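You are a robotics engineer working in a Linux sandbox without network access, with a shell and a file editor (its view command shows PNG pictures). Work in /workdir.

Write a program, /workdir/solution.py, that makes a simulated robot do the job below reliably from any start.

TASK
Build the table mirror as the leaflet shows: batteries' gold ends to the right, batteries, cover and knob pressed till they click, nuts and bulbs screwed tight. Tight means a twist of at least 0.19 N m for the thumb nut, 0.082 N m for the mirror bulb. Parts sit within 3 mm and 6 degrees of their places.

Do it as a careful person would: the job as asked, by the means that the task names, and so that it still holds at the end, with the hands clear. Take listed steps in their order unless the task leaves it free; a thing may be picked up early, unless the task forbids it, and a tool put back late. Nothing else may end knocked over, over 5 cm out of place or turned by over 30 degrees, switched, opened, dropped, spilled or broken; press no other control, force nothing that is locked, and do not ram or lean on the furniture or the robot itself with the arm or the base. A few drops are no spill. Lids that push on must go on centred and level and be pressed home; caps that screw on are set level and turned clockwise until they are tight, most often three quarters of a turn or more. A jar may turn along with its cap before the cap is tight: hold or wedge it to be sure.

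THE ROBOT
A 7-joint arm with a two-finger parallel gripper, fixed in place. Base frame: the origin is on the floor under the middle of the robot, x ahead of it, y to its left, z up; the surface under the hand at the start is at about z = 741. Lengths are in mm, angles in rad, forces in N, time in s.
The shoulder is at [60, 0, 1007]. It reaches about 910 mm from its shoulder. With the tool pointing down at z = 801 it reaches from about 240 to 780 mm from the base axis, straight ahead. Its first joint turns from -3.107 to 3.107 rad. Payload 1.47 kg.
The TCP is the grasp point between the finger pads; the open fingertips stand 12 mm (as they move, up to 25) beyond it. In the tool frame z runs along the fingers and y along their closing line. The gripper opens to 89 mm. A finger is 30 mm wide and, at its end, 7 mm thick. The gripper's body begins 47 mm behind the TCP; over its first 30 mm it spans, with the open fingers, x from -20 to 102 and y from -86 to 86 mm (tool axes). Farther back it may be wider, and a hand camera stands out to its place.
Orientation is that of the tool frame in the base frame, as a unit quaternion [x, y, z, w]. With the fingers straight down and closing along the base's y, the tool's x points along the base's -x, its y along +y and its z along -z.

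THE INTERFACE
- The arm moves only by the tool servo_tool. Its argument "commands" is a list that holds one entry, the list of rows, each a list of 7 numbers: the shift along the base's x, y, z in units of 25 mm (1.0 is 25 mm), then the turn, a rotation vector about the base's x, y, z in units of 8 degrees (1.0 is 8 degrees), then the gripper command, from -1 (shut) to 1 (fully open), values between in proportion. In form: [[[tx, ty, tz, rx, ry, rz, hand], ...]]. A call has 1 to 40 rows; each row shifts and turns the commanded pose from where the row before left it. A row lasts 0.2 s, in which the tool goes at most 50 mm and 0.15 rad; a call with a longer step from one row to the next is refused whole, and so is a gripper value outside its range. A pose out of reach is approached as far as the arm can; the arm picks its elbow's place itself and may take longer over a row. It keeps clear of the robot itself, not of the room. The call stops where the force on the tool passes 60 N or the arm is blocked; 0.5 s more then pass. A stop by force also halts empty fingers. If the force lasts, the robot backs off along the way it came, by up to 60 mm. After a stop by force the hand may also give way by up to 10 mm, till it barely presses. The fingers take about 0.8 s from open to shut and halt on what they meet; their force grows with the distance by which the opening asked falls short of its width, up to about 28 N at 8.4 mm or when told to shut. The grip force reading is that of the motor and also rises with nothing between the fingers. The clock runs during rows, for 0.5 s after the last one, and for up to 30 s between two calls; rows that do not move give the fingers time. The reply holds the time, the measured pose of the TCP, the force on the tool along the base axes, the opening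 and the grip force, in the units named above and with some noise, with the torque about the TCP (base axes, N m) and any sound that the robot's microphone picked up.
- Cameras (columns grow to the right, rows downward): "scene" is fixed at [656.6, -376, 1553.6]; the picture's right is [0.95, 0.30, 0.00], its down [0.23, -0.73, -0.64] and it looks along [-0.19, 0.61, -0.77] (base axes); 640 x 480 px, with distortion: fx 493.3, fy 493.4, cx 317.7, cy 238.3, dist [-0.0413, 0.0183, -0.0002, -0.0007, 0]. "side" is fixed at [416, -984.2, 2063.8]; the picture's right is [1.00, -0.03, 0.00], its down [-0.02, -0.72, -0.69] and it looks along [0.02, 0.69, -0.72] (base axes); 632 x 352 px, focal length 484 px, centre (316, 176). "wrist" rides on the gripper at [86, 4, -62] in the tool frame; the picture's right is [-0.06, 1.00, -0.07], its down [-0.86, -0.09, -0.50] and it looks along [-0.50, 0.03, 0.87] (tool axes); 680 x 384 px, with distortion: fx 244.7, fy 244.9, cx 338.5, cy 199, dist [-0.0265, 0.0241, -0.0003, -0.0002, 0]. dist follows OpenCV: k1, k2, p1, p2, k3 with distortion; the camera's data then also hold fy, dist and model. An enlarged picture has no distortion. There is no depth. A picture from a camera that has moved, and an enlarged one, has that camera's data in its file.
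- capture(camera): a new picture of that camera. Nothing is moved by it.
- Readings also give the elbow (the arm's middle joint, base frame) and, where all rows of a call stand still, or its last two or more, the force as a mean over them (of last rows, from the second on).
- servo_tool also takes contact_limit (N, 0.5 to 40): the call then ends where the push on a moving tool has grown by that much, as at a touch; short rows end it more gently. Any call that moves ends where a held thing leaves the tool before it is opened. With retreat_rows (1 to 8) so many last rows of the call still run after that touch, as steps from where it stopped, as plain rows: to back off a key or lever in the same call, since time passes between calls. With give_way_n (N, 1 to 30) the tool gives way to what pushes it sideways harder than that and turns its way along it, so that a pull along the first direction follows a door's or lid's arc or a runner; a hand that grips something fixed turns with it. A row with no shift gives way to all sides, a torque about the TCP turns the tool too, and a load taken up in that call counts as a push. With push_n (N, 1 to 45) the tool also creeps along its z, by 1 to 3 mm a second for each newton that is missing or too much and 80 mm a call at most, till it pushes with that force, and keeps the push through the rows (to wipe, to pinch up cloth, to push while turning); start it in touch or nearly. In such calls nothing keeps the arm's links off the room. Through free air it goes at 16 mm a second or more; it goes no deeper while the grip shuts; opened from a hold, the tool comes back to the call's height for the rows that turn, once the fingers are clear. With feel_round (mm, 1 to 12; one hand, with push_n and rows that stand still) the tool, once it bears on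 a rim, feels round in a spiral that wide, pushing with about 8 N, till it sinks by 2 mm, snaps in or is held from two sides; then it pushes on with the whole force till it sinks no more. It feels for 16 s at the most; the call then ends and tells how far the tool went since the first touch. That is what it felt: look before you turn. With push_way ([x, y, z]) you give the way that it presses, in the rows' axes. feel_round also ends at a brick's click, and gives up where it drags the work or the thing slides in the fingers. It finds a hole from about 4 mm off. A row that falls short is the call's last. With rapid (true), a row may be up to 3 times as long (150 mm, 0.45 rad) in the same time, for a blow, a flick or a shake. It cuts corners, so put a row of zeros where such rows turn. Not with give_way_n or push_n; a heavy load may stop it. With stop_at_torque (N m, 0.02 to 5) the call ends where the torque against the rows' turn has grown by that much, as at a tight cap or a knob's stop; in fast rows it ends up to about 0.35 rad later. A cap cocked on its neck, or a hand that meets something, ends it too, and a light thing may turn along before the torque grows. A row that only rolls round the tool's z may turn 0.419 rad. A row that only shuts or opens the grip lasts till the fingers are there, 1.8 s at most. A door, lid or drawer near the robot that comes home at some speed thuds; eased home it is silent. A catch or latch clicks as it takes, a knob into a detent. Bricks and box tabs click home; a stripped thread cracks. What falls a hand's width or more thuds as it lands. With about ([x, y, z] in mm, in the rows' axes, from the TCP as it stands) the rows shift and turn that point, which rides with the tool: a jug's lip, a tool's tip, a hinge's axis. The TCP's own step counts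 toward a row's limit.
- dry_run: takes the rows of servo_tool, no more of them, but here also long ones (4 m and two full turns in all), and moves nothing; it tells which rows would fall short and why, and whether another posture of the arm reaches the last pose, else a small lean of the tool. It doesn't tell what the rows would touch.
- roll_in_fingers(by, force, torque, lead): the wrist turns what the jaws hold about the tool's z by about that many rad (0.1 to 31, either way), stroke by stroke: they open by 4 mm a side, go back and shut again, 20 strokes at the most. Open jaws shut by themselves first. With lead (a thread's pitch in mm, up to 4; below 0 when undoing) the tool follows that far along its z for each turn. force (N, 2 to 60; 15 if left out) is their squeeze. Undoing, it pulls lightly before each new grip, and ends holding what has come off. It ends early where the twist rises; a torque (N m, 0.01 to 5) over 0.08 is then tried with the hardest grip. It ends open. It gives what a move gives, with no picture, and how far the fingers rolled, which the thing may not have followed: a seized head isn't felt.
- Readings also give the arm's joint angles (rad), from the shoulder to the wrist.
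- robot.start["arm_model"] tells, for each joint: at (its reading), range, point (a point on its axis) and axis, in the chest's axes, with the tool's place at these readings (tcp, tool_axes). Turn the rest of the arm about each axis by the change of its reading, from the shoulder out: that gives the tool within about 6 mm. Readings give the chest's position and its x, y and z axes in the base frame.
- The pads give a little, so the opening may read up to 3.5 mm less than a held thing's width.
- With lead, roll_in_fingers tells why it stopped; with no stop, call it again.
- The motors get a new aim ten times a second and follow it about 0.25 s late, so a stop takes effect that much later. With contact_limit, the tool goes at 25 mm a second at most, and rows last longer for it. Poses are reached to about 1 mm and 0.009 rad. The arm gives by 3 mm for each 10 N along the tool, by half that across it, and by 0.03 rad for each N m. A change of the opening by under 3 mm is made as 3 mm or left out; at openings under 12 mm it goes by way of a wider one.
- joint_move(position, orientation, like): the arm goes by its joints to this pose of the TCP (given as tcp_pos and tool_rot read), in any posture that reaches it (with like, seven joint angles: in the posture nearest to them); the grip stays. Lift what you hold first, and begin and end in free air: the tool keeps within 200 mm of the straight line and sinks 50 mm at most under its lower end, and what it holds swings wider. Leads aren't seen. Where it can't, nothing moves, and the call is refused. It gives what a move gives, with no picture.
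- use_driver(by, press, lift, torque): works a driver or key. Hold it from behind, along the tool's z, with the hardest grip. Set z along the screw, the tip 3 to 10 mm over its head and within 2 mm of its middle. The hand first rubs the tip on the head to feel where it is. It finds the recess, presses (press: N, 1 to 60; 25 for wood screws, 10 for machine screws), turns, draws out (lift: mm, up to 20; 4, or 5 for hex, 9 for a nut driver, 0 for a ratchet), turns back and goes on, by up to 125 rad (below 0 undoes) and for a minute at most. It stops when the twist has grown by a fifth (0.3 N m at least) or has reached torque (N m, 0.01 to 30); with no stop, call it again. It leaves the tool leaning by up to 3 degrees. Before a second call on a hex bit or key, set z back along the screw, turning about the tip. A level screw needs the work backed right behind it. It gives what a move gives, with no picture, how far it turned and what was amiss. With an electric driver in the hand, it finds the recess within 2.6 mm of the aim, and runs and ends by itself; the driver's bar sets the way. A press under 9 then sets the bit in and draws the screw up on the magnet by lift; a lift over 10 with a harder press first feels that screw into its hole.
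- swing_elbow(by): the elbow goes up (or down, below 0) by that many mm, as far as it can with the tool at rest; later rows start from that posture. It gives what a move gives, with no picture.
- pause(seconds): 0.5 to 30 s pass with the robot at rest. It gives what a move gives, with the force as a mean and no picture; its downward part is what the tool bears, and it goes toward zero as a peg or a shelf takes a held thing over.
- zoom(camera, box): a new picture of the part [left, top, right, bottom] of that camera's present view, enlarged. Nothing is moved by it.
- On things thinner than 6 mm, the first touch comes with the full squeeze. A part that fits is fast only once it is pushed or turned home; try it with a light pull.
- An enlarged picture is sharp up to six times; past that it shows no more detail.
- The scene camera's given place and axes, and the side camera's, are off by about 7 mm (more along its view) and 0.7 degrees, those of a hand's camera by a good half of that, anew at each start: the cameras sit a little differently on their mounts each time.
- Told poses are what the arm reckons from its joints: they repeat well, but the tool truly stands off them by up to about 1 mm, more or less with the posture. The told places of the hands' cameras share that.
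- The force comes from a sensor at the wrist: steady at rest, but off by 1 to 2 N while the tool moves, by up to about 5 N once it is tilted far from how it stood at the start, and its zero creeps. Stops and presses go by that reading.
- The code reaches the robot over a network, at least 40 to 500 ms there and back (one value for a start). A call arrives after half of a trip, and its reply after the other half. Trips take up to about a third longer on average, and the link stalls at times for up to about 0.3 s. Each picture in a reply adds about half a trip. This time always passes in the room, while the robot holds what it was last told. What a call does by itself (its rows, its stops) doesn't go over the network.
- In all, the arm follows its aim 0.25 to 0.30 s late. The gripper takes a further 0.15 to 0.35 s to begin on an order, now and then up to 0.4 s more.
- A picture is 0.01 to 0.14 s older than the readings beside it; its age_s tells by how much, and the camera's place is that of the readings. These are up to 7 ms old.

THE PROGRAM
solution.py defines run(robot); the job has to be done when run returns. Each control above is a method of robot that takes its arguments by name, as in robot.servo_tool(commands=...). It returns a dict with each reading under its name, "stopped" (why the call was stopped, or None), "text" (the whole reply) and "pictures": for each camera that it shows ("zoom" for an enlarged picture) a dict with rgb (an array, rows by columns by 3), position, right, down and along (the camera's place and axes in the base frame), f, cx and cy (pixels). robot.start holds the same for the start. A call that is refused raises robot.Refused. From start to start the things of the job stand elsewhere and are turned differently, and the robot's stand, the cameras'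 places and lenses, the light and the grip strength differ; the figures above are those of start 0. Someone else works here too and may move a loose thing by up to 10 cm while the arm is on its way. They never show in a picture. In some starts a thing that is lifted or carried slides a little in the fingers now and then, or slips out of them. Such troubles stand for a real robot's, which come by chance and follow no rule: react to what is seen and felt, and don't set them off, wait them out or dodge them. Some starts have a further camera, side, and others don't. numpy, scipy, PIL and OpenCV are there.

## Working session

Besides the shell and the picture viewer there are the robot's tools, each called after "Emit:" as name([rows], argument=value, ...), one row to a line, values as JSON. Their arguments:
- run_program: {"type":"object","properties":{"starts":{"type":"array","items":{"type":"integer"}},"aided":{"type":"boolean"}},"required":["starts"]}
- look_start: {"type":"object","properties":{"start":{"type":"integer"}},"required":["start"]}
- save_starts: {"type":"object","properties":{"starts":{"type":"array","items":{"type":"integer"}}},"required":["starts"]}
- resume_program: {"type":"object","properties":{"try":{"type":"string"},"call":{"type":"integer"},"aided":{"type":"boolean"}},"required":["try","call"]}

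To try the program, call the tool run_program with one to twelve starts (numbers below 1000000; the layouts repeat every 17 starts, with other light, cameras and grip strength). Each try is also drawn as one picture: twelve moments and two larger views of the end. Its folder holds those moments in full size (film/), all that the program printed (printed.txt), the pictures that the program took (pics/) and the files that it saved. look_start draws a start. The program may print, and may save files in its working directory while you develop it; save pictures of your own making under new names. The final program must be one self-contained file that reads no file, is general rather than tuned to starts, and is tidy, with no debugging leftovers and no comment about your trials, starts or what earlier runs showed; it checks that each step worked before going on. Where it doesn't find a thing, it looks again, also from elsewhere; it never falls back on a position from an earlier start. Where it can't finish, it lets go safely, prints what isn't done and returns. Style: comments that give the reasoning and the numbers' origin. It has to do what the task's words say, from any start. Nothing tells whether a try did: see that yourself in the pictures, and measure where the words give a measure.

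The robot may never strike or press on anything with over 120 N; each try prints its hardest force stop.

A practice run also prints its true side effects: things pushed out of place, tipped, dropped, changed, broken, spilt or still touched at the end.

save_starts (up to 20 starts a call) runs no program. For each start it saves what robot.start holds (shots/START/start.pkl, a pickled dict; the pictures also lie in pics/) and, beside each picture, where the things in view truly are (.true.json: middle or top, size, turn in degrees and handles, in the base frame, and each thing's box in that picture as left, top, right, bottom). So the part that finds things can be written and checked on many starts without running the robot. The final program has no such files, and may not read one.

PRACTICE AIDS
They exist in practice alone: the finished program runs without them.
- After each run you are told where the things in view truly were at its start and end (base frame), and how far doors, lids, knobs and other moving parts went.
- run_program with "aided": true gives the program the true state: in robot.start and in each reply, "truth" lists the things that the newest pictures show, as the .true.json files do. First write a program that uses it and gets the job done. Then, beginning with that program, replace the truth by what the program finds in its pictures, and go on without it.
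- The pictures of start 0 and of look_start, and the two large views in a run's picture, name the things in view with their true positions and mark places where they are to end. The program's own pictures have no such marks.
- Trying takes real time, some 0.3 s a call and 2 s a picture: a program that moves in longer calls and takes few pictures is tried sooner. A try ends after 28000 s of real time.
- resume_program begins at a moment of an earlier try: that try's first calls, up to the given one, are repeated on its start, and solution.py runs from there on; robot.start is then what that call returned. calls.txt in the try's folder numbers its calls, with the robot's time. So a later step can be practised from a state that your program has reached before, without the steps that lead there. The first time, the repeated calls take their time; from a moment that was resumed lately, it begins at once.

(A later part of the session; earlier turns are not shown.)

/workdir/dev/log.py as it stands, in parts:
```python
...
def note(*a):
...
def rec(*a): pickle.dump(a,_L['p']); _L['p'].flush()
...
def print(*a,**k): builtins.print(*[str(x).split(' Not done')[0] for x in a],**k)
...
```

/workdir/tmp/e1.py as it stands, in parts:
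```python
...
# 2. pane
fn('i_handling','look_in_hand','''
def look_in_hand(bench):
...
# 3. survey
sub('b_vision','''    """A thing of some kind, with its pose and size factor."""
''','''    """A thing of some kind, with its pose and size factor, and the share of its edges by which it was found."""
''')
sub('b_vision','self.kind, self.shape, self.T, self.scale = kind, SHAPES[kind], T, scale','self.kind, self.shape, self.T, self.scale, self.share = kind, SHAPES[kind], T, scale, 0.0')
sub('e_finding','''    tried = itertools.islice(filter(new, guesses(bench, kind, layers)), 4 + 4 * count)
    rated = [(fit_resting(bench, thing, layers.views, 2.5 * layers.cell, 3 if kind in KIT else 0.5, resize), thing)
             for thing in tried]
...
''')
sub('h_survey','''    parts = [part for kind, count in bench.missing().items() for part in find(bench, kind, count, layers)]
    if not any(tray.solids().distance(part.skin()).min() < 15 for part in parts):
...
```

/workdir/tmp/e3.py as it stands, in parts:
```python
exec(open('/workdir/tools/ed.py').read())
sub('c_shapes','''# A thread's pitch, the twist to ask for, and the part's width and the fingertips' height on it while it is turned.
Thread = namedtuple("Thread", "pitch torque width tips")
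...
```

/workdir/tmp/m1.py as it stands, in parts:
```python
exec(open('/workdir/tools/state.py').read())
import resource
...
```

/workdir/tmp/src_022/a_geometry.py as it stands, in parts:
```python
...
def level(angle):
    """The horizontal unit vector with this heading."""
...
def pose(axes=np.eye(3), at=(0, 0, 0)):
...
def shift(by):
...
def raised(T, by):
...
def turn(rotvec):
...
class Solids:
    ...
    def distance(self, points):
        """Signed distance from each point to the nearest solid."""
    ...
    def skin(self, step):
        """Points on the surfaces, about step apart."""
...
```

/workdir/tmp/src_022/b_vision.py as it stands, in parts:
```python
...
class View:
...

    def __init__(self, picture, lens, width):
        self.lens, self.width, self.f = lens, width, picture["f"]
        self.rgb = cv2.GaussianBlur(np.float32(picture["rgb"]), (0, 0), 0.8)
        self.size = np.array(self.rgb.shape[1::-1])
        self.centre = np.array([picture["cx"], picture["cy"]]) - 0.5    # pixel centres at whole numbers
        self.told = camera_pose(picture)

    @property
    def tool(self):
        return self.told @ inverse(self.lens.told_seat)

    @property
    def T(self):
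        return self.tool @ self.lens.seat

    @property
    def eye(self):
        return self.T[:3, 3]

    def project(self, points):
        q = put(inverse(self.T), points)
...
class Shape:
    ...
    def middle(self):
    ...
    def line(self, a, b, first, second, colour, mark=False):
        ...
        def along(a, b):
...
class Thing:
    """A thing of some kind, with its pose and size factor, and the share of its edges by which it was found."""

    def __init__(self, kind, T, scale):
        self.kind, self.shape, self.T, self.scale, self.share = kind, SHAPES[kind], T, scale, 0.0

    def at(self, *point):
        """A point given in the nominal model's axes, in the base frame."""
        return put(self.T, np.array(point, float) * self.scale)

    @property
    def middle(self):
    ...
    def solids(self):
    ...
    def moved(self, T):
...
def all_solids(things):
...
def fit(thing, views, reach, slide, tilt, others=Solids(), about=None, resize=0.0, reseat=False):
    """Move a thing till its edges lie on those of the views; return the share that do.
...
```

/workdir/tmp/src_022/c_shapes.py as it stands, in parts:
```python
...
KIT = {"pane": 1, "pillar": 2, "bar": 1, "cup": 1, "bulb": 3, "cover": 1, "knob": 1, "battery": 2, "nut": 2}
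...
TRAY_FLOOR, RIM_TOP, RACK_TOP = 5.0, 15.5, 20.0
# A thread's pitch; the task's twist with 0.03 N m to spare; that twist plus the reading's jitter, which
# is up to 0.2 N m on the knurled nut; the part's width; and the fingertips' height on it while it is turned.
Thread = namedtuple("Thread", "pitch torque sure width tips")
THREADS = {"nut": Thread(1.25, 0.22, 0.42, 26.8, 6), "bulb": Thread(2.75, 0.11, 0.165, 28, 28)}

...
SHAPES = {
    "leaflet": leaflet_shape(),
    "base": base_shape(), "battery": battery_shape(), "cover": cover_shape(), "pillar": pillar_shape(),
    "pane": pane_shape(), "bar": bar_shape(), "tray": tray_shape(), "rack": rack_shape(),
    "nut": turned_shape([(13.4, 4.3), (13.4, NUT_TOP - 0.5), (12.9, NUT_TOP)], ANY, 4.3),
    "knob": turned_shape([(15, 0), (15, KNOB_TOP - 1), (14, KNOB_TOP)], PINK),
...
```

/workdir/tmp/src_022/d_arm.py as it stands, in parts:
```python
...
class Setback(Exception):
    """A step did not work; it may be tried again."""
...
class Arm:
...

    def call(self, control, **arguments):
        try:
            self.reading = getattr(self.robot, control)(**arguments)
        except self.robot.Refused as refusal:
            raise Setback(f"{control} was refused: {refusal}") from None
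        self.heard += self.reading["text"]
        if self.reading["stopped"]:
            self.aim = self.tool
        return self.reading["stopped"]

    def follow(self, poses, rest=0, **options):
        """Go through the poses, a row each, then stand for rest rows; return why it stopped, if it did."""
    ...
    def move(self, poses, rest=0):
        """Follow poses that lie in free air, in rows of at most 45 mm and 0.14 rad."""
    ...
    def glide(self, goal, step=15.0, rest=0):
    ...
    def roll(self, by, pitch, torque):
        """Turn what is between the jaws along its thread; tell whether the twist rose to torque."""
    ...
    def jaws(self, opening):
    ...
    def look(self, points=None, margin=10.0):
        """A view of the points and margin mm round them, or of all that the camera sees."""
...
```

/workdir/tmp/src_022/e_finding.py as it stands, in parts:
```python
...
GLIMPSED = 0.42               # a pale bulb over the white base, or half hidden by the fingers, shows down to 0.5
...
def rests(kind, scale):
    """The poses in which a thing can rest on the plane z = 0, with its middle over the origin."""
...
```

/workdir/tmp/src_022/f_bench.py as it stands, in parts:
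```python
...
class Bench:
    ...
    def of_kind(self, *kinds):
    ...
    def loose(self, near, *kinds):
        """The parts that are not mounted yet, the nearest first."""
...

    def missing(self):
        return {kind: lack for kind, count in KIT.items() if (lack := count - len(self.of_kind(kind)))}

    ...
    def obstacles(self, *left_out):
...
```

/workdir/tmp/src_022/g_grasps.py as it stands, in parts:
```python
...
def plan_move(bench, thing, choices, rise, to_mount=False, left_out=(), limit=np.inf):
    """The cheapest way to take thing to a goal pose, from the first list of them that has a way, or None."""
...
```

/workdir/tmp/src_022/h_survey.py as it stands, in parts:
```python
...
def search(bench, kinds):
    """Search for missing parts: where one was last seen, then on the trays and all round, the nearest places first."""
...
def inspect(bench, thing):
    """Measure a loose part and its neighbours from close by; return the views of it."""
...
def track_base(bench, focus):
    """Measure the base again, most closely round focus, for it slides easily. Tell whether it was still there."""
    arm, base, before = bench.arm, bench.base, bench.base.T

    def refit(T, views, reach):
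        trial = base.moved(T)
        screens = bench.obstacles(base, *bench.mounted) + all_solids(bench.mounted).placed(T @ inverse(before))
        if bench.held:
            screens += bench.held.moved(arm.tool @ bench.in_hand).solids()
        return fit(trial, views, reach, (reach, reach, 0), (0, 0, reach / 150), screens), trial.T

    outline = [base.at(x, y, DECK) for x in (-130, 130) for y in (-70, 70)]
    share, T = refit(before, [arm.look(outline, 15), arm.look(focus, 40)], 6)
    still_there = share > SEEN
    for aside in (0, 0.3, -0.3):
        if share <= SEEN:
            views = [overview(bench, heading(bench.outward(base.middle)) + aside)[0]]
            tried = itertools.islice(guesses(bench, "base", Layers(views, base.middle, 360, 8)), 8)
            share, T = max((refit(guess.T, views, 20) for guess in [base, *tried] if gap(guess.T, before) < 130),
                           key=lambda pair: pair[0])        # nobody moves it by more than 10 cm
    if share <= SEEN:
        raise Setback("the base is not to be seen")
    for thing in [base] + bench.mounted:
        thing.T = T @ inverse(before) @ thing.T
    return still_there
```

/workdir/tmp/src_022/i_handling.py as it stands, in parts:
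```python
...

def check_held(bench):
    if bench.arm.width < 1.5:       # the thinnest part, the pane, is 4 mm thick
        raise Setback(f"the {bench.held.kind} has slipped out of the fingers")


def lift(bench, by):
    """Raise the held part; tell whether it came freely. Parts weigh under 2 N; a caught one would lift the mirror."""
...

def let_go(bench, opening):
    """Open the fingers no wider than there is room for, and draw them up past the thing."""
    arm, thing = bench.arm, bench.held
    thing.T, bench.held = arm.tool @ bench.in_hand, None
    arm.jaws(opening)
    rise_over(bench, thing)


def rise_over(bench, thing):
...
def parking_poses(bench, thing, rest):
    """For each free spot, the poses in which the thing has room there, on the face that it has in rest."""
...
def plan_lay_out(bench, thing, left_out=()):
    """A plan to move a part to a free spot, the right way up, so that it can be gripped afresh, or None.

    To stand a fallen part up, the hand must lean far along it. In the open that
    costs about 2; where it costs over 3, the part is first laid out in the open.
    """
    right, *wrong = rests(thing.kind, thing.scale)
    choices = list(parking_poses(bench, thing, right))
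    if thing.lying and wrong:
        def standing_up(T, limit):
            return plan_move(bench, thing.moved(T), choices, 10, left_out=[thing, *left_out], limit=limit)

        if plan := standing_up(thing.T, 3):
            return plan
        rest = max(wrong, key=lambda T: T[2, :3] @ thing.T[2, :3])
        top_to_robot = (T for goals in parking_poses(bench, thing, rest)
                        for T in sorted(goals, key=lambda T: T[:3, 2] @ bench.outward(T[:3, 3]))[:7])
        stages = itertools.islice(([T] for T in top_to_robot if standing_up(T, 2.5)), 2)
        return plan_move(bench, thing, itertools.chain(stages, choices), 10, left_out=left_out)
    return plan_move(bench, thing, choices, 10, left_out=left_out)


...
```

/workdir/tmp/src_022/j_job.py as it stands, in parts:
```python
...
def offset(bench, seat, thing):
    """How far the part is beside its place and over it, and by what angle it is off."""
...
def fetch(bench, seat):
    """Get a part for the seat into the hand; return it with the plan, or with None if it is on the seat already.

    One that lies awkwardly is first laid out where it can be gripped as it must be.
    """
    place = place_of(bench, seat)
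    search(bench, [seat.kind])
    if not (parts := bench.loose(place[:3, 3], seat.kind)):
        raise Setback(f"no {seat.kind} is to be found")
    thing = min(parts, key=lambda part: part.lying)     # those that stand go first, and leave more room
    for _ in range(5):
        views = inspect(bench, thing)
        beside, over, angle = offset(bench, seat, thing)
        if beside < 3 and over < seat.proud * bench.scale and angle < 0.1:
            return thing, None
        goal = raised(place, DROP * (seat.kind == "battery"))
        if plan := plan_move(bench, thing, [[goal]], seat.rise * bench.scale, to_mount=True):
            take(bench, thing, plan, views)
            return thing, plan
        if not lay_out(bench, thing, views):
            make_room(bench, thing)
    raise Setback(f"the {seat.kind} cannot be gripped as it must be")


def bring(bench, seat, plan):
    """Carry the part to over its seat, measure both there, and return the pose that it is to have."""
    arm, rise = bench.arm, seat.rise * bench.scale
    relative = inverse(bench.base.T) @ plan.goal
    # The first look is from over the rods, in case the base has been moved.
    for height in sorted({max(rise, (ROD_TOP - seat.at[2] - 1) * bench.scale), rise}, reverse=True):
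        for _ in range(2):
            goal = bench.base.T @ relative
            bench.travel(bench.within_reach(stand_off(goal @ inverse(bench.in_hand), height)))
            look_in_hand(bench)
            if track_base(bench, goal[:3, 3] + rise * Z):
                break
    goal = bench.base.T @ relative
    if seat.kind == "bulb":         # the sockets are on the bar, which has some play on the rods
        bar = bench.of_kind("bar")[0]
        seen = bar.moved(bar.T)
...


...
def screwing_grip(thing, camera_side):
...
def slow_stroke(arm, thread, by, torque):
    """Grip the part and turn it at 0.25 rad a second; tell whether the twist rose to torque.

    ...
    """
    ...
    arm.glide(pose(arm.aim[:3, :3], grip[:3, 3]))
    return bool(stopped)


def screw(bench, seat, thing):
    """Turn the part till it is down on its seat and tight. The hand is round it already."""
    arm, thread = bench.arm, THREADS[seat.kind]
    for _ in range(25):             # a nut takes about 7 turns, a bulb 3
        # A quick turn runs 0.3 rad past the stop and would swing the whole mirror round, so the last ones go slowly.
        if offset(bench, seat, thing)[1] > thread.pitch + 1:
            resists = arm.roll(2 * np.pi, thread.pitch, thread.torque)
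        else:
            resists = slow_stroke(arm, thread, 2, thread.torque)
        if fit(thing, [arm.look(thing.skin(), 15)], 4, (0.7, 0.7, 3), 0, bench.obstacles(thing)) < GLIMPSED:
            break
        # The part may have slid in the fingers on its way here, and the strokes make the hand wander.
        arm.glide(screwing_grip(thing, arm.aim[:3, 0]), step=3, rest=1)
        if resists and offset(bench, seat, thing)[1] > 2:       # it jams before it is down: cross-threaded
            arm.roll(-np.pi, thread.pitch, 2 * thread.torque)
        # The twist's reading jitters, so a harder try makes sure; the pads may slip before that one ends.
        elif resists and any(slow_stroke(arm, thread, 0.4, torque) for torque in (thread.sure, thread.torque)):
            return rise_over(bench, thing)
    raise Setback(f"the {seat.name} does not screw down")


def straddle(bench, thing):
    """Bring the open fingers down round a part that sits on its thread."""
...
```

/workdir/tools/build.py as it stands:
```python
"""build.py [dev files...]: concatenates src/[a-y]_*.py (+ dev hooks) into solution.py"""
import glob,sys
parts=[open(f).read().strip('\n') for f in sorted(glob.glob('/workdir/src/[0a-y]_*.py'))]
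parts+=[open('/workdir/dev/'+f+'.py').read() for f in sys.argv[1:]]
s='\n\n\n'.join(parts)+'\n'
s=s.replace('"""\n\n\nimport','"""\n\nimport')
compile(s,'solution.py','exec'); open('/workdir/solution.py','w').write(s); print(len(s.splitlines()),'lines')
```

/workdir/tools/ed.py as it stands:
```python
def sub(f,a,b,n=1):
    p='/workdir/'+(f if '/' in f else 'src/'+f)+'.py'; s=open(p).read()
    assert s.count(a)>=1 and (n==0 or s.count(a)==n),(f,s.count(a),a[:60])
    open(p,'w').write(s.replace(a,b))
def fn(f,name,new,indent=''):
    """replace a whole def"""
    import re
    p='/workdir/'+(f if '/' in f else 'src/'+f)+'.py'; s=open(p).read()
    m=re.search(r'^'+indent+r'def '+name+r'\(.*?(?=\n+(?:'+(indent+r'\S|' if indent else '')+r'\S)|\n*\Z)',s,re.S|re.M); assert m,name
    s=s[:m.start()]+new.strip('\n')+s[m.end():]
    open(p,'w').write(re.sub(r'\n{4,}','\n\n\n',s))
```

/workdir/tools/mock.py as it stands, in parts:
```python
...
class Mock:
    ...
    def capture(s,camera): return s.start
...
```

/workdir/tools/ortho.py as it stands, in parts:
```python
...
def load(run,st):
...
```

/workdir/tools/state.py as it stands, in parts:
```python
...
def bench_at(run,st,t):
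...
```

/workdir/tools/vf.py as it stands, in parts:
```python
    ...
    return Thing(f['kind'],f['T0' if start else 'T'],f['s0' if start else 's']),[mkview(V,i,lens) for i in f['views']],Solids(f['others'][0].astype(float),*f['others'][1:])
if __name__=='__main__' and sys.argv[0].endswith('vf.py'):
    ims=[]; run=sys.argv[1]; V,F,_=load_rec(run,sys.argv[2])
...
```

```bash
cd /workdir && grep -B3 -m1 'battery is no longer' runs/022_start69/log.txt | sed -E "s/ +/ /g" | cut -c1-150; grep -B5 -m1 'bar is caught' runs/022_start69/log.txt | sed -E "s/ +/ /g" | cut -c1-200; python3 tools/lg.py 022 75 'right bulb' -n | grep -E '=====|< offset|lay_out|make_room|plan_move \(|stopped|SETB' | cut -c1-170 | head -40
```

```text
 . 332.8 joint [263.1, 288.7, 851.7] err [ -69.53 -120.8 0.16] F [ 0.4 -0.1 -0.1] M [0.04, 0.08, 0.0] w 58.3 0.0 q3,7 0.03 -1.667 
 fit 171 battery v79+2 r 6 share 0.61 at [267.85 370.14 748.03] moved [ 4.3 -1.84 -0.86] turn [ 1.72 -1.01 -2. ] 
 fit 172 battery v79+2 r 6 share 0.36 at [265.7 368.51 752.11] moved [ 2.15 -3.47 3.22] turn [-3.49 1.99 -0.23] 
SETBACK in inspect : the battery is no longer where it was
 . 763.2 servo 5 [103.9, 548.6, 818.6] err [-0.89 0.23 0.34] F [ 0.5 0.1 -0.3] M [-0.01, 0.07, 0.02] w 46.8 0.1 q3,7 0.054 -0.813 
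 . 765.9 servo 9 {'contact_limit': 4} [104.5, 548.4, 782.7] err [-0.29 0.03 -0.56] F [ 0.4 -0.3 -0.4] M [0.05, 0.06, 0.02] w 46.8 0.1 q3,7 0.058 -0.808 
 . 768.2 servo 1 [104.6, 548.5, 782.9] err [-0.19 0.13 -0.36] F [ 0.54 -0.37 -0.38] M [0.08, 0.12, 0.01] w 34.3 27.7 q3,7 0.058 -0.808 
 . 770.3 servo 7 {'contact_limit': 5} [104.6, 549.0, 806.6] err [0. 0. 0.] F [ 0.6 -0.1 -1.9] M [0.02, 0.1, 0.01] w 24.7 2.3 q3,7 0.065 -0.808 stopped in row 7: the held thing left the tool; the comma
 . 773.6 servo 12 [104.5, 552.9, 798.1] err [-0.29 4.53 14.84] F [-0.2 -4.5 20.2] M [-0.22, 0.11, -0.01] w 24.7 28.4 q3,7 0.068 -0.803 
SETBACK in take : the bar is caught
===== mount right bulb t 1657.5
 < offset [263.1 -165 89.1] cpu 0.0
 > lay_out bulb t 1663.0
 < plan_move ('cost 2.43 g0.85 w29 open 41 part 35 tilt 36 55', array([1.2 0 33.6])) cpu 0.5
 < plan_move ('cost 1.30 g0.95 w29 open 41 part 35 tilt 20 0', array([0 0 36.8])) cpu 3.3
 . 1697.8 servo 22 {cl: 3} [266.1 291.5 779.6] err [0 0 0] F [0.2 0.6 0.1] w 28.1 27.9 stopped in row 19: touch
 < offset [180.4 -170.8 89.6] cpu 0.0
 > lay_out bulb t 1705.5
 < plan_move ('cost 2.43 g0.85 w29 open 41 part 35 tilt 36 55', array([1.2 0 33.6])) cpu 0.5
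 < plan_move ('cost 0.36 g0.20 w29 open 41 part 35 tilt 0 0', array([9 0 36.8])) cpu 2.6
 . 1732.2 servo 22 {cl: 3} [267.6 292.3 769.7] err [0 0 0] F [-0.3 0.5 -0.5] w 28.4 28.2 stopped in row 21: touch
 < offset [176 -170.7 89.6] cpu 0.0
 > lay_out bulb t 1740.2
 < plan_move ('cost 2.43 g0.85 w29 open 41 part 35 tilt 36 55', array([1.2 0 33.6])) cpu 0.5
 < plan_move ('cost 0.36 g0.20 w29 open 41 part 35 tilt 0 0', array([9 0 36.8])) cpu 2.6
 . 1766.5 servo 22 {cl: 3} [267.2 292.2 769.6] err [0 0 0] F [0.1 0.5 -0.5] w 28.4 28.0 stopped in row 21: touch
 < offset [176 -170.7 89.6] cpu 0.0
 > lay_out bulb t 1774.6
 < plan_move ('cost 2.43 g0.85 w29 open 41 part 35 tilt 36 55', array([1.2 0 33.6])) cpu 0.5
 < plan_move ('cost 0.36 g0.20 w29 open 41 part 35 tilt 0 0', array([9 0 36.8])) cpu 2.5
 . 1801.0 servo 22 {cl: 3} [267.1 292 769.9] err [0 0 0] F [-0.4 0 0.6] w 28.1 27.5 stopped in row 21: touch
 < offset [175.7 -170.4 89.6] cpu 0.0
 > lay_out bulb t 1808.9
 < plan_move ('cost 2.98 g1.45 w29 open 41 part 35 tilt 31 60', array([1.7 0 23.9])) cpu 0.7
 . 1859.0 servo 22 {cl: 3} [324.3 406.1 777.6] err [0 0 0] F [0.2 0.5 -0.2] w 28.1 27.9 stopped in row 20: touch
SETBACK in mount : the bulb cannot be gripped as it must be
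===== mount right bulb t 1866.6
 < offset [201.1 -182.3 0] cpu 0.0
 < plan_move ('cost 0.01 g0.00 w29 open 41 part 35 tilt 0 0', array([0 0 28.9])) cpu 0.0
 . 1908.8 servo 9 {cl: 6} [446.7 216.3 983.8] err [0 0 0] F [-0.6 0.5 -0.2] w 27.5 28.4 stopped in row 7: touch
 < offset [1 6.6 0] cpu 0.0
 < offset [1.6 3.8 0] cpu 0.0
 < offset [1.6 1 0] cpu 0.0
 . 1985.1 servo 40 {'stop_at_torque': 0.11} [445.9 215.7 977.6] err [0 0 0] F [0 1.1 -0.7] w 28.1 28.3 stopped in row 12: the torque grew by the amount asked; the command
 < offset [1.2 -0.1 0] cpu 0.0
 . 1996.6 servo 8 {'stop_at_torque': 0.165} [446.7 216.8 977] err [0 0 0] F [-0.1 0.9 -1.1] w 28.4 27.9 stopped in row 5: the torque grew by the amount asked; the command
 < offset [0.3 0.2 0.5] cpu 0.0
```

```bash
cd /workdir && cat tools/state.py; awk '$1=="." && $2>1732 && $2<1741{f=1} f&&/fit .* bulb/{print; n++} n>=2{exit}' runs/022_start75/log.txt | cut -c1-160
```

```text
"""bench_at(run,start,t): a Bench restored from a state snapshot"""
exec(open('/workdir/tools/vf.py').read())
def bench_at(run,st,t):
    V,F,O=load_rec(run,st); S=[o for o in O if o[0]=='state' and o[1]<=t+0.5][-1][2]
    start=pickle.load(open(f'/workdir/shots/{st%17}/start.pkl','rb'))
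    class R:
        def capture(s,camera): return start
    r=R(); r.start=start; B=Bench(r)
    for k,T,s,m in S['things']:
        B.things.append(Thing(k,T,s))
        if m: B.mounted.append(B.things[-1])
    B.base=B.of_kind('base')[0]; B.table=S['table']; B.lens.seat,B.lens.told_seat,B.lens.balance=S['seat'],S['told'],S['balance']; B.arm.aim=S['aim']
    return B,V,F,O
  fit 640 bulb v243+2 r 6 share 0.90 at [271.37 294.47 753.39] moved [ 0.64  0.36 -2.25] turn [-0.21  0.37 -0.11] 
  fit 641 bulb v243+2 r 6 share 0.54 at [265.63 291.16 754.44] moved [-5.1  -2.95 -1.19] turn [-0.02  0.04 -0.08] 
```

```bash
cd /workdir && cat > tmp/d1.py <<'EOF'
import sys; sys.argv=sys.argv[:1]
exec(open('/workdir/tools/vf.py').read().split("if __name__")[0]); s=open('/workdir/tools/state.py').read(); exec(s[s.index('def bench_at'):])
B,V,F,O=bench_at('022',75,1657.5)
th=B.loose(B.base.middle,'bulb')[0]; f=F[640]; print('table',B.table)
for name,T in (('nominal',f['T0']),('seen',f['T'])):
    th.T=T.copy(); right=rests('bulb',th.scale)[0]; ch=list(parking_poses(B,th,right))
    p=plan_move(B,th.moved(T.copy()),ch,10,left_out=[th])
    print(name,th.middle.round(1),T[:3,2].round(3),th.skin()[:,2].min().round(1),[c[0][:2,3].round() for c in ch],p and (round(p.cost,2),p.grasp.cost))
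EOF
python3 tmp/d1.py; python3 - <<'EOF'
import pickle
with open('/workdir/runs/022_start75/rec.pkl','rb') as p:
    while True:
        try: o=pickle.load(p)
        except Exception: break
        if o[0]=='truth' and o[2]==243: print([t for t in o[3] if 'bulb' in t['name']])
EOF
```

```text
table 741.3178947894527
nominal [270.7 294.1 755.6] [-0.87 -0.5   0.  ] 741.3 [array([271., 294.]), array([283., 354.]), array([343., 390.]), array([367., 450.])] (np.float64(2.47), 0.85)
seen [271.4 294.5 753.4] [-0.87 -0.5   0.01] 739.1 [array([271., 294.]), array([283., 354.]), array([343., 390.]), array([367., 450.])] (np.float64(3.32), 1.45)
[{'name': 'mirror bulb', 'centre': [271.0, 295.0, 754.0], 'size': [29.0, 29.0, 63.0], 'yaw': -60.0, 'tilt': 90, 'foot_top_z': [735.0, 773.0]}, {'name': 'mirror bulb', 'centre': [509.0, 303.0, 954.0], 'size': [29.0, 29.0, 63.0], 'yaw': -156.0, 'tilt': 0, 'foot_top_z': [923.0, 986.0]}, {'name': 'mirror bulb', 'centre': [478.0, 260.0, 954.0], 'size': [29.0, 29.0, 63.0], 'yaw': -50.0, 'tilt': 0, 'foot_top_z': [923.0, 986.0]}]
```

```bash
cd /workdir && cat > tmp/e4.py <<'EOF'
exec(open('/workdir/tools/ed.py').read())
sub('b_vision','''    """A thing of some kind, with its pose and size factor, and the share of its edges by which it was found."""
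''','''    """A thing of some kind, with its pose and size factor."""
''')
sub('b_vision','self.kind, self.shape, self.T, self.scale, self.share = kind, SHAPES[kind], T, scale, 0.0',
'''self.kind, self.shape, self.T, self.scale = kind, SHAPES[kind], T, scale
        self.share = 0.0            # of its edges that showed when it was found
        self.moves = 0              # how often it has been put down again''')
sub('i_handling','''    let_go(bench, opening)
    thing.T = goal
''','''    let_go(bench, opening)
    thing.T, thing.moves = goal, thing.moves + 1
''')
sub('i_handling','standing_up(thing.T, 3)','standing_up(thing.T, 3 + thing.moves)')
fn('i_handling','check_held','''
def check_held(bench):
    """The thinnest part, the pane, is 4 mm thick. A stop for a slip halts the fingers before they are shut."""
    if bench.arm.width < 1.5 or "left the tool" in (bench.arm.reading["stopped"] or ""):
        raise Setback(f"the {bench.held.kind} has slipped out of the fingers")
''')
sub('f_bench','''    def missing(self):''','''    def on_base(self):
        """The parts that go along when the base slides."""
        return [thing for thing in self.of_kind(*KIT) if thing is not self.held
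                and self.base.solids().distance([np.r_[thing.middle[:2], self.table + 5]])[0] <= 0]

    def missing(self):''')
sub('h_survey','''    arm, base, before = bench.arm, bench.base, bench.base.T
''','''    arm, base, before, parts = bench.arm, bench.base, bench.base.T, bench.on_base()
''')
sub('h_survey','bench.obstacles(base, *bench.mounted) + all_solids(bench.mounted)','bench.obstacles(base, *parts) + all_solids(parts)')
sub('h_survey','[base] + bench.mounted','[base] + parts')
sub('j_job','''    search(bench, [seat.kind])
''','''    if seat.kind in bench.missing() and np.hypot(*(bench.last_seen - place[:3, 3])[:2]) < 40:
        bench.things.append(Thing(seat.kind, raised(place, min(seat.proud / 2, 5)), bench.scale))
        with contextlib.suppress(Setback):      # one that was lost over its seat may have fallen onto it
            inspect(bench, bench.things[-1])
    search(bench, [seat.kind])
''')
sub('j_job','''    if seat.kind == "bulb":         # the sockets''','''    if seat.kind == "pane" and bench.held.moves > 1:        # it has missed twice: try a little to all sides in turn
        goal = shift(1.4 * level(2.4 * bench.held.moves)) @ goal
    if seat.kind == "bulb":         # the sockets''')
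sub('j_job','return bool(stopped)','return "torque" in (stopped or "")')
EOF
python3 tmp/e4.py && python3 tools/build.py log goon && cat > tools/nuts.py <<'EOF'
"""nuts.py runs: the strokes of each nut and bulb (R roll, s slow, number = row of the stop) and the true total turn"""
import sys,re,glob
for run in sys.argv[1:]:
  for f in sorted(glob.glob(f'/workdir/runs/{run}_start*/log.txt')):
    out=[]
    for l in open(f):
        if l.startswith(' > screw'): out.append([l.split()[3][0],0.0,''])
        elif ' roll_ ' in l:
            r=float(re.search(r'rolled: (\S+)',l)[1]); out[-1][1]+=r; out[-1][2]+='R' if r>6.2 and 'twist' not in l else '(%.1f%s)'%(r,'T'*('twist' in l))
        elif m:=re.search(r'servo (\d+) .*stop_at_torque',l):
            k=re.search(r'stopped in row (\d+)',l); out[-1][1]+=0.05*int(k[1] if k else m[1]); out[-1][2]+=(' %s'%k[1] if k else 's' if m[1]=='40' else ' -')
    print(f.split('/')[-2][4:],' | '.join('%s %.1f %s'%tuple(o) for o in out))
EOF
python3 tools/nuts.py 022
```

```text
2093 lines
start64 n 33.2 RRRRsss 32 - 2 | n 33.2 RRRRsss 32 - 2 | b 14.6 RR 34 7 | b 14.6 RR 34 6 | b 6.3 R
start68 n 39.0 RRRRRsss 21 - 3 | n 39.0 RRRRRsss 20 - 3 | b 17.1 RRss 6 4 | b 17.0 RRss 6 3 | b 17.1 RRss 4 6
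start69 n 32.2 RRRRsss 11 - 3 | n 32.2 RRRRsss 11 - 3 | b 14.7 RR 38 4 | b 14.9 RRs 4 3 | b 14.8 RR 39 5
start70 n 35.0 RRRRssss 24 - 6 | n 34.7 RRRRssss 20 - 3 | b 17.4 RRss 13 3 | b 17.5 RRss 16 3 | b 17.3 RRss 11 3
start71 n 46.7 RRRRRRssss 6 - 6 | n 46.6 RRRRRRssss 8 - 3 | b 13.2 RR 9 3 | b 13.1 RR 7 3 | b 13.2 RR 10 2
start72 n 40.6 RRRRRssss 18 6 | n 40.8 RRRRRssss 18 - 2 | b 14.2 RR 30 2 | b 14.2 Rsss 36 3 | b 14.3 RR 31 3
start73 n 34.0 RRRRssss 8 - 2 | n 34.0 RRRRssss 8 - 2 | b 18.3 RR(5.6T) 3 | b 18.5 RRss 35 3 | b 18.5 RRss 35 3
start75 n 53.4 RRRRRRsss 29 - - 10 - - 11 - - 11 - - 3 - - 12 - - 12 - 2 | n 46.4 RRRRRRssss 3 - 3 | b 13.4 RR 10 6 | b 13.3 RR 12 3 | b 13.4 RR 12 5
start78 n 42.5 RRRRRsssss 12 - 2 | n 42.5 RRRRRRss 6 - 2 | b 16.0 RRs 24 4 | b 16.0 RRs 26 3 | b 15.9 RRs 23 3
start79 n 41.9 RRRRRssss 39 - 2 | n 42.0 RRRRRsssss 3 8 | b 17.5 RRss 16 3 | b 17.5 RRss 16 3 | b 17.4 RRss 13 3
start82 n 41.8 RRRRRRs 26 - 8 | n 41.5 RRRRRssss 31 - 3 | b 18.2 RR(5.5T) 3 | b 18.3 RR(5.6T) 3 | b 18.2 RR(5.5T) 3
```

```bash
cd /workdir && for s in 64 68 69 70 71 72 73 75 78 79 82; do echo -n "$s: "; grep -E "stop_at_torque': 0\.(42|22)" runs/022_start$s/log.txt | sed -E "s/.*servo ([0-9]+) .*torque': 0(\.[0-9]+)\}.* M \[[^,]*, [^,]*, ([^]]*)\] w [0-9.]+ ([0-9.]+) q3,7 [-0-9.]+ [-0-9.]+ ?(stopped in row ([0-9]+))?.*/\1\2:\3@\6/" | grep -vE '^40.22:[-0-9.]+@$' | tr '\n' ' '; grep -m1 "stop_at_torque" runs/022_start$s/log.txt | sed -E 's/.* w [0-9.]+ ([0-9.]+) .*/grip \1/'; done
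```

```text
64: 40.22:-0.02@32 8.42:0.27@ 8.22:-0.16@2 40.22:-0.2@32 8.42:0.41@ 8.22:-0.3@2 grip 28.2
68: 40.22:-0.16@21 8.42:0.26@ 8.22:-0.26@3 40.22:-0.18@20 8.42:0.23@ 8.22:-0.24@3 grip 28.6
69: 40.22:-0.01@11 8.42:0.14@ 8.22:-0.17@3 40.22:-0.02@11 8.42:0.17@ 8.22:-0.17@3 grip 27.8
70: 40.22:-0.12@24 8.42:0.17@ 8.22:-0.08@6 40.22:-0.06@20 8.42:-0.02@ 8.22:-0.06@3 grip 28.0
71: 40.22:-0.09@6 8.42:0.26@ 8.22:-0.11@6 40.22:-0.15@8 8.42:0.18@ 8.22:-0.04@3 grip 28.2
72: 40.22:0.06@18 8.42:-0.22@6 40.22:-0.02@18 8.42:0.41@ 8.22:-0.26@2 grip 28.1
73: 40.22:0.0@8 8.42:0.13@ 8.22:-0.15@2 40.22:-0.19@8 8.42:0.09@ 8.22:-0.12@2 grip 28.4
75: 40.22:-0.05@29 8.42:0.23@ 8.22:0.24@ 40.22:0.0@10 8.42:0.15@ 8.22:0.16@ 40.22:-0.01@11 8.42:0.12@ 8.22:0.16@ 40.22:-0.01@11 8.42:0.13@ 8.22:0.12@ 40.22:-0.05@3 8.42:0.05@ 8.22:0.11@ 40.22:0.03@12 8.42:0.06@ 8.22:0.07@ 40.22:-0.04@12 8.42:0.06@ 8.22:0.05@2 40.22:-0.01@3 8.42:0.1@ 8.22:-0.05@3 grip 28.1
78: 40.22:-0.12@12 8.42:0.31@ 8.22:-0.23@2 40.22:-0.01@6 8.42:0.27@ 8.22:-0.18@2 grip 28.4
79: 40.22:0.0@39 8.42:0.31@ 8.22:-0.3@2 40.22:-0.18@3 8.42:-0.1@8 grip 28.3
82: 40.22:-0.04@26 8.42:0.28@ 8.22:-0.11@8 40.22:0.03@31 8.42:0.23@ 8.22:0.02@3 grip 28.2
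```

```bash
cd /workdir && grep '===== mount cup' runs/022_start73/log.txt; cat > dev/curve.py <<'EOF'
def _steps(B,th,n,by,lab):
    arm=B.arm; out=[]
    for k in range(n):
        arm.follow([arm.aim@turn(by*Z)]); out.append('%.2f'%arm.reading['ft_torque'][2])
    note('CURVE',lab,by,' '.join(out),'yaw',_yaw(B,th))
def _yaw(B,th):
    tr=B.arm.robot.capture(camera='wrist')['truth']
    t=min(tr,key=lambda t:np.linalg.norm(t['centre']-th.middle)); return t['yaw'],[x['yaw'] for x in tr if 'base' in x['name']]
def mount(B,seat):
    arm=B.arm
    for th in (B.of_kind('bulb')[1],B.of_kind('nut')[0]):
        thread=THREADS[th.kind]; straddle(B,th); note('CURVE',th.kind,'yaw',_yaw(B,th),arm.reading['ft_torque'])
        g=arm.aim; arm.jaws(0); arm.glide(raised(g,-3),step=1.5,rest=1); note('CURVE gripped',arm.reading['ft_torque'])
        _steps(B,th,12 if th.kind=='bulb' else 32,0.02,'fwd')
        _steps(B,th,25,-0.03,'back')
        _steps(B,th,30,0.025,'fwd')
        arm.jaws(thread.width+10); arm.glide(g); note('CURVE open',_yaw(B,th))
        arm.jaws(0); _steps(B,th,8,-0.1,'loosen'); arm.jaws(thread.width+10); arm.glide(g)
        note('CURVE stroke',slow_stroke(arm,thread,2,thread.torque),_yaw(B,th))
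        arm.jaws(0); arm.glide(raised(arm.aim,-3),step=1.5,rest=1); _steps(B,th,12,0.02,'fwd')
        arm.jaws(thread.width+10); rise_over(B,th)
EOF
t=$(grep '===== mount cup' runs/022_start73/log.txt | awk '{print $NF}'); python3 tools/res.py 022 73 $t 12 13 && python3 tools/build.py log goon resume curve
```

```text
===== mount cup t 1737.6
796 1737.6 s joint_move

2129 lines
```

Emit:
resume_program(try="022_start73", call=796, aided=true)

```text
start 73: the program ran to its end; ended at 2029 s after 255 calls; force stops 0; side effects: none; picture: runs/023_start73/film.png
truly, at the start (base frame, mm): table mirror base middle [327.0, 448.0, 836.0], turned -19.0 degrees; grooved pillar middle [-16.0, 638.0, 810.0], turned -36.0 degrees; grooved pillar middle [73.0, 585.0, 810.0], turned -38.0 degrees; mirror pane middle [79.0, 682.0, 807.0], turned 146.0 degrees; light bar middle [-4.0, 559.0, 767.0], turned 155.0 degrees; brush cup middle [616.0, 141.0, 772.0], turned 13.0 degrees; battery middle [479.0, 243.0, 755.0], turned 152.0 degrees; battery middle [453.0, 195.0, 751.0], turned -133.0 degrees; battery cover middle [542.0, 177.0, 751.0], turned 25.0 degrees; thumb nut middle [625.0, 239.0, 751.0], turned -129.0 degrees; thumb nut middle [571.0, 249.0, 751.0], turned 36.0 degrees; mirror bulb middle [495.0, 360.0, 758.0], turned -41.0 degrees; mirror bulb middle [596.0, 301.0, 778.0], turned 162.0 degrees; mirror bulb middle [710.0, 274.0, 775.0], turned 104.0 degrees; dimmer knob middle [498.0, 297.0, 753.0], turned -65.0 degrees; table mirror leaflet middle [588.0, 539.0, 872.0], turned -39.0 degrees
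truly, at the end (base frame, mm): table mirror base middle [327.0, 448.0, 836.0], turned -19.0 degrees; grooved pillar middle [436.0, 458.0, 836.0], turned 161.0 degrees; grooved pillar middle [248.0, 523.0, 836.0], turned -19.0 degrees; mirror pane middle [342.0, 490.0, 838.0], turned 161.0 degrees; light bar middle [342.0, 491.0, 917.0], turned 161.0 degrees; brush cup middle [619.0, 143.0, 772.0], turned 12.0 degrees; battery middle [323.0, 437.0, 758.0], turned -19.0 degrees; battery middle [314.0, 410.0, 758.0], turned -19.0 degrees; battery cover middle [319.0, 423.0, 778.0], turned -19.0 degrees; thumb nut middle [438.0, 458.0, 926.0], turned -170.0 degrees; thumb nut middle [246.0, 524.0, 926.0], turned -29.0 degrees; mirror bulb middle [392.0, 474.0, 951.0], turned -153.0 degrees; mirror bulb middle [292.0, 508.0, 951.0], turned -126.0 degrees; mirror bulb middle [342.0, 491.0, 951.0], turned -177.0 degrees; dimmer knob middle [503.0, 299.0, 753.0], turned -65.0 degrees; mirror frame tray middle [33.0, 613.0, 753.0], turned -34.0 degrees
The table mirror is built.
```

```bash
cd /workdir; grep -E 'CURVE|Error' runs/023_start73/log.txt | sed 's/ 0\./ ./g; s/-0\./-./g'
```

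```text
CURVE bulb yaw (-176.0, [-19.0]) [-.21, .18, .01]
CURVE gripped [-.29, .21, .0]
CURVE fwd .02 .07 .39 .42 .45 .46 .42 .46 .48 .50 .53 .56 .54 yaw (-178.0, [-19.0])
CURVE back -.03 -.04 -.07 -.06 -.07 -.06 -.06 -.04 -.05 -.05 -.04 .00 -.03 .00 -.01 -.01 .01 -.01 -.01 .00 .01 .00 .02 .01 .00 .00 yaw (-136.0, [-19.0])
CURVE fwd .025 .00 .01 .00 .01 .00 .00 .00 .01 .02 .01 .02 -.01 .01 .01 .01 .03 .04 .05 .05 .06 .05 .06 .05 .07 .06 .06 .03 .07 .07 .44 yaw (-178.0, [-19.0])
CURVE open (-177.0, [-19.0])
CURVE loosen -.1 -.07 -.04 -.02 -.02 -.01 .00 -.01 -.02 yaw (-131.0, [-19.0])
CURVE stroke True (-177.0, [-19.0])
CURVE fwd .02 .34 .40 .39 .41 .36 .40 .36 .36 .39 .40 .41 .42 yaw (-178.0, [-19.0])
CURVE nut yaw (-28.0, [-19.0]) [-.24, .04, -.02]
CURVE gripped [-.27, .21, .0]
CURVE fwd .02 .03 .04 .04 .04 .04 .01 .04 .05 .05 .04 .04 .03 .04 .04 .03 .05 .04 .05 .05 .04 .03 .05 .04 .04 .04 .04 .01 .03 .04 .01 .04 .05 yaw (-28.0, [-19.0])
CURVE back -.03 -.02 .03 -.03 -.03 -.02 -.01 -.02 -.01 .01 -.01 -.02 -.03 -.01 -.01 .00 -.01 -.01 -.01 -.02 .01 -.02 -.02 -.01 -.02 -.03 yaw (-28.0, [-19.0])
CURVE fwd .025 .00 .02 .02 .01 .01 .01 .00 .02 .02 .03 .03 .02 .03 .04 .03 .04 .02 .03 .02 -.03 .03 .02 .03 .03 .02 .04 .04 .03 .03 .04 yaw (-28.0, [-19.0])
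CURVE open (-28.0, [-19.0])
CURVE loosen -.1 .00 .01 .00 .00 -.01 .00 .00 .00 yaw (-28.0, [-19.0])
CURVE stroke False (-28.0, [-19.0])
CURVE fwd .02 .23 .20 .16 .17 .13 .14 .13 .12 .07 .06 .09 .13 yaw (-29.0, [-19.0])
```

```bash
cd /workdir && grep -B3 -A4 'CURVE nut' runs/023_start73/log.txt | sed -E "s/ +/ /g" | cut -c1-200; grep -B5 -A6 'CURVE stroke False' runs/023_start73/log.txt | sed -E "s/ +/ /g" | cut -c1-200;  grep -m3 "stop_at_torque" runs/022_start73/log.txt | sed -E "s/ +/ /g" | cut -c1-200
```

```text
 . 1875.4 joint [245.4, 522.8, 1044.8] err [-96.36 32.81 0.38] F [ 1.1 1.3 -0.2] M [-0.22, 0.17, 0.01] w 38.0 0.0 q3,7 0.038 0.01 
 . 1876.8 servo 3 [245.8, 523.0, 994.4] err [-0.06 0.13 -0.02] F [0.8 1.4 0. ] M [-0.21, 0.11, -0.01] w 38.0 0.1 q3,7 0.047 0.009 
 . 1880.2 servo 12 {'contact_limit': 4} [245.3, 523.6, 955.5] err [0. 0. 0.] F [-0.9 1.6 0.6] M [-0.24, 0.04, -0.02] w 38.0 0.1 q3,7 0.054 0.014 stopped in row 12: the force on the tool changed by as 
CURVE nut yaw (-28.0, [-19.0]) [-0.24, 0.04, -0.02]
 . 1882.5 servo 1 [246.2, 522.6, 958.3] err [ 0.34 -0.27 2.8 ] F [-0.3 1.48 2.61] M [-0.25, 0.17, 0.0] w 0.0 22.6 q3,7 0.054 0.012 
 . 1883.9 servo 3 [246.2, 522.6, 958.3] err [ 0.34 -0.27 5.8 ] F [-1.1 -1.3 8. ] M [-0.27, 0.21, 0.0] w 0.0 23.2 q3,7 0.054 0.012 
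CURVE gripped [-0.27, 0.21, 0.0]
 . 1885.0 servo 1 [246.3, 522.6, 958.3] err [ 0.44 -0.27 5.8 ] F [-1. -1.1 8.3] M [-0.28, 0.2, 0.03] w 0.0 22.8 q3,7 0.052 0.026 
 . 2001.1 servo 1 [245.6, 523.3, 958.1] err [-0.26 0.43 2.6 ] F [0.39 0.55 3.07] M [-0.24, 0.16, 0.0] w 0.0 21.9 q3,7 0.286 -0.967 
 . 2002.5 servo 3 [245.6, 523.2, 958.1] err [-0.26 0.33 5.6 ] F [-0.6 -0.1 7.6] M [-0.24, 0.15, 0.0] w 0.0 22.2 q3,7 0.286 -0.969 
 . 2004.4 servo 40 {'stop_at_torque': 0.22} [246.0, 523.1, 958.2] err [0. 0. 0.] F [0.7 0.9 0.8] M [-0.19, 0.15, 0.0] w 0.0 22.7 q3,7 0.272 -0.834 stopped in row 3: the held thing left the tool; the c
 . 2006.0 servo 1 [246.0, 523.0, 958.1] err [ 0. -0.1 -0.1] F [ 0.89 1.21 -0.01] M [-0.18, 0.13, -0.01] w 36.8 0.0 q3,7 0.272 -0.834 
 . 2007.0 servo 1 [246.2, 523.2, 954.7] err [ 0.34 0.33 -0.8 ] F [ 0.9 1.4 -0.3] M [-0.21, 0.13, 0.0] w 36.8 0.0 q3,7 0.272 -0.834 
CURVE stroke False (-28.0, [-19.0])
 . 2008.9 servo 1 [245.9, 523.2, 955.0] err [ 0.04 0.33 -0.5 ] F [ 0.57 0.96 -0.1 ] M [-0.07, -0.03, 0.01] w 27.3 27.6 q3,7 0.272 -0.834 
 . 2010.4 servo 3 [246.0, 523.2, 954.9] err [0.14 0.33 2.4 ] F [-0.6 -2.2 5.4] M [-0.32, 0.2, 0.07] w 27.3 28.0 q3,7 0.274 -0.834 
 . 2011.4 servo 1 [245.9, 523.3, 954.9] err [0.04 0.43 2.4 ] F [-0.2 -1.1 4.4] M [-0.27, 0.12, 0.23] w 27.3 27.9 q3,7 0.272 -0.822 
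 . 2012.5 servo 1 [245.7, 523.4, 954.9] err [-0.16 0.53 2.4 ] F [-0.3 -1. 4.4] M [-0.24, 0.13, 0.2] w 27.3 27.7 q3,7 0.271 -0.801 
 . 2013.5 servo 1 [245.3, 523.6, 954.9] err [-0.56 0.73 2.4 ] F [-0.1 -0.8 4.4] M [-0.25, 0.16, 0.16] w 27.3 27.6 q3,7 0.269 -0.782 
 . 2014.5 servo 1 [245.4, 523.5, 954.8] err [-0.46 0.63 2.3 ] F [-0.3 0.8 3.9] M [-0.24, 0.16, 0.17] w 27.3 27.6 q3,7 0.267 -0.763 
 . 766.5 servo 40 {'stop_at_torque': 0.22} [246.0, 523.2, 950.7] err [ 0.25 -0.17 3.09] F [-0.3 -4. 5.2] M [-0.15, 0.1, 0.02] w 26.4 28.4 q3,7 0.374 1.021 
 . 787.3 servo 40 {'stop_at_torque': 0.22} [246.4, 523.5, 950.1] err [0.78 0.17 2.63] F [-1.3 -3.2 4. ] M [-0.14, 0.08, 0.02] w 26.7 27.9 q3,7 0.382 0.995 
 . 807.8 servo 40 {'stop_at_torque': 0.22} [245.6, 523.1, 950.4] err [0.01 0.03 3.22] F [-0.4 0.2 3.5] M [-0.16, 0.08, 0.02] w 27.3 28.0 q3,7 0.384 1.0 
```

```bash
cd /workdir && python3 - <<'EOF'
import re,glob
for f in sorted(glob.glob('/workdir/runs/022_start*/log.txt')):
    out=[]; on=None
    for l in open(f):
        if l.startswith(' > screw'): on=[]; out.append(on)
        elif l.startswith(' > check_seat') and on is not None: on.append('/')
        elif l.startswith('====='): on=None
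        elif on is not None and (m:=re.match(r' < offset \[ *(\S+) +(\S+) +([-\d.]+)',l)): on.append('%.1f'%float(m[2]) if '/' not in on else '%.1f,%.1f,%.0f'%tuple(map(float,m.groups())))
    print(f[-10:-8],' | '.join(' '.join(o[max(o.index('/')-1,0):] if k<2 else o[:3]+o[o.index('/')-1:]) for k,o in enumerate(out) if '/' in o))
EOF
```

```text
64 0.4 / 0.1,0.3,0 | -0.1 / 0.4,0.4,0 | 7.0 4.8 1.8 1.0 / 0.1,0.3,0 | 6.9 5.0 1.9 1.0 / 0.3,0.3,0
68 -0.0 / 0.3,0.5,0 | 0.2 / 0.3,0.5,0 | 7.2 5.5 3.1 0.6 / 0.4,0.8,1 | 7.2 5.5 2.9 -0.2 / 0.2,0.5,0 | 7.5 5.5 3.0 0.7 / 0.5,0.7,0
69 0.3 / 0.2,0.1,0 | 0.5 / 0.4,0.3,0 | 6.3 5.0 1.7 0.7 / 0.7,0.7,1 | 6.5 5.1 1.9 -0.2 / 0.7,0.5,0 | 6.3 4.3 1.7 0.5 / 0.6,0.5,0
70 0.3 / 0.3,0.3,0 | 0.3 / 0.2,0.7,0 | 7.6 5.9 3.5 -0.0 / 0.2,0.0,1 | 7.3 6.0 3.0 -0.2 / 0.3,-0.3,0 | 7.2 5.9 3.3 -0.0 / 0.3,-0.2,0
71 0.4 / 0.0,0.3,0 | 0.6 / 0.1,0.2,0 | 5.7 4.2 1.0 -0.6 / 0.5,0.3,1 | 5.4 3.8 0.8 -0.5 / 0.2,0.1,0 | 5.5 3.9 0.9 -0.5 / 0.5,0.3,0
72 0.1 / 0.4,0.2,0 | 0.1 / 0.1,0.2,0 | 6.4 4.4 1.6 0.6 / 0.5,-0.3,0 | 5.7 3.6 3.4 0.2 / 0.5,-0.6,0 | 6.5 3.9 1.4 0.7 / 0.4,-0.2,0
73 0.6 / 0.3,0.1,0 | 0.7 / 0.3,0.5,0 | 7.8 6.5 3.8 1.1 / 0.2,0.4,1 | 8.4 5.8 2.8 1.0 / 0.2,0.3,0 | 8.7 5.8 3.6 1.3 / 0.2,0.6,0
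75 0.5 / 0.8,0.3,0 | 0.1 / 0.7,0.1,0 | 4.5 4.4 1.2 -1.0 / 0.1,0.3,0 | 5.8 4.0 0.9 0.2 / 0.2,0.3,0 | 6.6 3.8 1.0 -0.1 / 0.3,0.2,0
78 -0.1 / 0.1,0.4,0 | 0.2 / 0.2,0.3,0 | 7.2 5.1 2.4 1.3 / 0.6,0.6,0 | 5.2 6.2 3.1 1.3 / 0.5,0.6,0 | 5.2 5.8 2.9 1.5 / 0.5,0.8,0
79 0.1 / 0.8,0.1,0 | 0.5 / 0.6,0.1,0 | 8.0 6.2 3.5 1.0 / 0.9,0.9,1 | 8.8 6.0 2.8 0.6 / 0.4,0.4,0 | 8.0 6.0 3.1 1.2 / 0.5,0.5,0
82 0.3 / 0.2,0.7,0 | 0.2 / 0.4,0.8,0 | 8.0 6.5 4.1 0.9 / 0.8,1.4,0 | 7.6 6.3 4.0 1.1 / 0.8,1.5,0 | 8.1 6.4 3.8 1.1 / 0.7,1.2,0
```

```bash
cd /workdir && cat > tmp/e5.py <<'EOF'
exec(open('/workdir/tools/ed.py').read())
fn('j_job','slow_stroke','''
@contextlib.contextmanager
def holding_down(arm, thread):
    """Wind the wrist back and grip the part; let it go afterwards.

    On a smooth table the mirror turns along from about 0.2 N m. So the hand
    aims 3 mm too low, which holds it down with about 5 N.
    """
    half_back = turn((-1 - arm.reading["joint angles"][6]) / 2 * Z)     # in one piece it might go the wrong way round
    grip = arm.aim @ half_back @ half_back
    arm.move([arm.aim @ half_back, grip], rest=1)
    arm.jaws(0)
    arm.glide(raised(grip, -3), step=1.5, rest=1)
    try:
        yield
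    finally:
        arm.jaws(thread.width + 10)
    arm.glide(pose(arm.aim[:3, :3], grip[:3, 3]))


def slow_stroke(arm, thread):
    """Turn the part by up to 2 rad in 8 s; tell whether the twist stopped that."""
    with holding_down(arm, thread):
        end = raised(arm.aim, -thread.pitch / np.pi) @ turn(2 * Z)
        return "torque" in (arm.follow(line(arm.aim, end, 1, 0.051), stop_at_torque=thread.torque) or "")


def tighten(arm, thread):
    """Step on till the wrist bears the twist at rest, and tell whether it does.

    This comes last since the wrist springs back after a stop and takes the part along. On
    the nut the pads bite at each ridge, 0.5 rad apart, so the steps cover more than that.
    """
    unloaded = arm.twist
    with holding_down(arm, thread):
        for _ in range(22):
            arm.follow([arm.aim @ turn(0.03 * Z)])
            if arm.twist - unloaded > thread.torque + 0.03:     # the reading's noise
                return True
    return False
''')
fn('j_job','screw','''
def screw(bench, seat, thing):
    """Turn the part till it is down on its seat and tight. The hand is round it already."""
    arm, thread, stops = bench.arm, THREADS[seat.kind], 0
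    for _ in range(25):             # a nut takes about 7 turns, a bulb 3
        # A quick turn runs 0.3 rad past the stop and would swing the whole mirror round, so the last ones go slowly.
        if offset(bench, seat, thing)[1] > 1.8 * thread.pitch:
            resists = arm.roll(2 * np.pi, thread.pitch, thread.torque)
        else:
            resists = slow_stroke(arm, thread)
        if fit(thing, [arm.look(thing.skin(), 15)], 4, (0.7, 0.7, 3), 0, bench.obstacles(thing)) < GLIMPSED:
            break
        # The part may have slid in the fingers on its way here, and the strokes make the hand wander.
        arm.glide(screwing_grip(thing, arm.aim[:3, 0]), step=3, rest=1)
        if resists and offset(bench, seat, thing)[1] > 3:       # it jams before it is down: cross-threaded
            arm.roll(-np.pi, thread.pitch, 2 * thread.torque)
        elif resists:
            stops += 1
            if tighten(arm, thread) or stops == 3:      # smooth pads bear the twist only while they move
                return rise_over(bench, thing)
    raise Setback(f"the {seat.name} does not screw down")
''')
sub('d_arm','''    def call(self, control''','''    @property
    def twist(self):
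        """The torque against a clockwise turn of the upright tool."""
        return self.reading["ft_torque"][2]

    def call(self, control''')
sub('c_shapes','''# A thread's pitch; the task's twist with 0.03 N m to spare; that twist plus the reading's jitter, which
# is up to 0.2 N m on the knurled nut; the part's width; and the fingertips' height on it while it is turned.
Thread = namedtuple("Thread", "pitch torque sure width tips")
THREADS = {"nut": Thread(1.25, 0.22, 0.42, 26.8, 6), "bulb": Thread(2.75, 0.11, 0.165, 28, 28)}''',
'''# A thread's pitch, the task's twist with 0.03 N m to spare, the part's width, and the fingertips' height on it.
Thread = namedtuple("Thread", "pitch torque width tips")
THREADS = {"nut": Thread(1.25, 0.22, 26.8, 5), "bulb": Thread(2.75, 0.11, 28, 28)}''')
EOF
python3 tmp/e5.py && python3 tools/build.py log goon
```

```text
2121 lines
```

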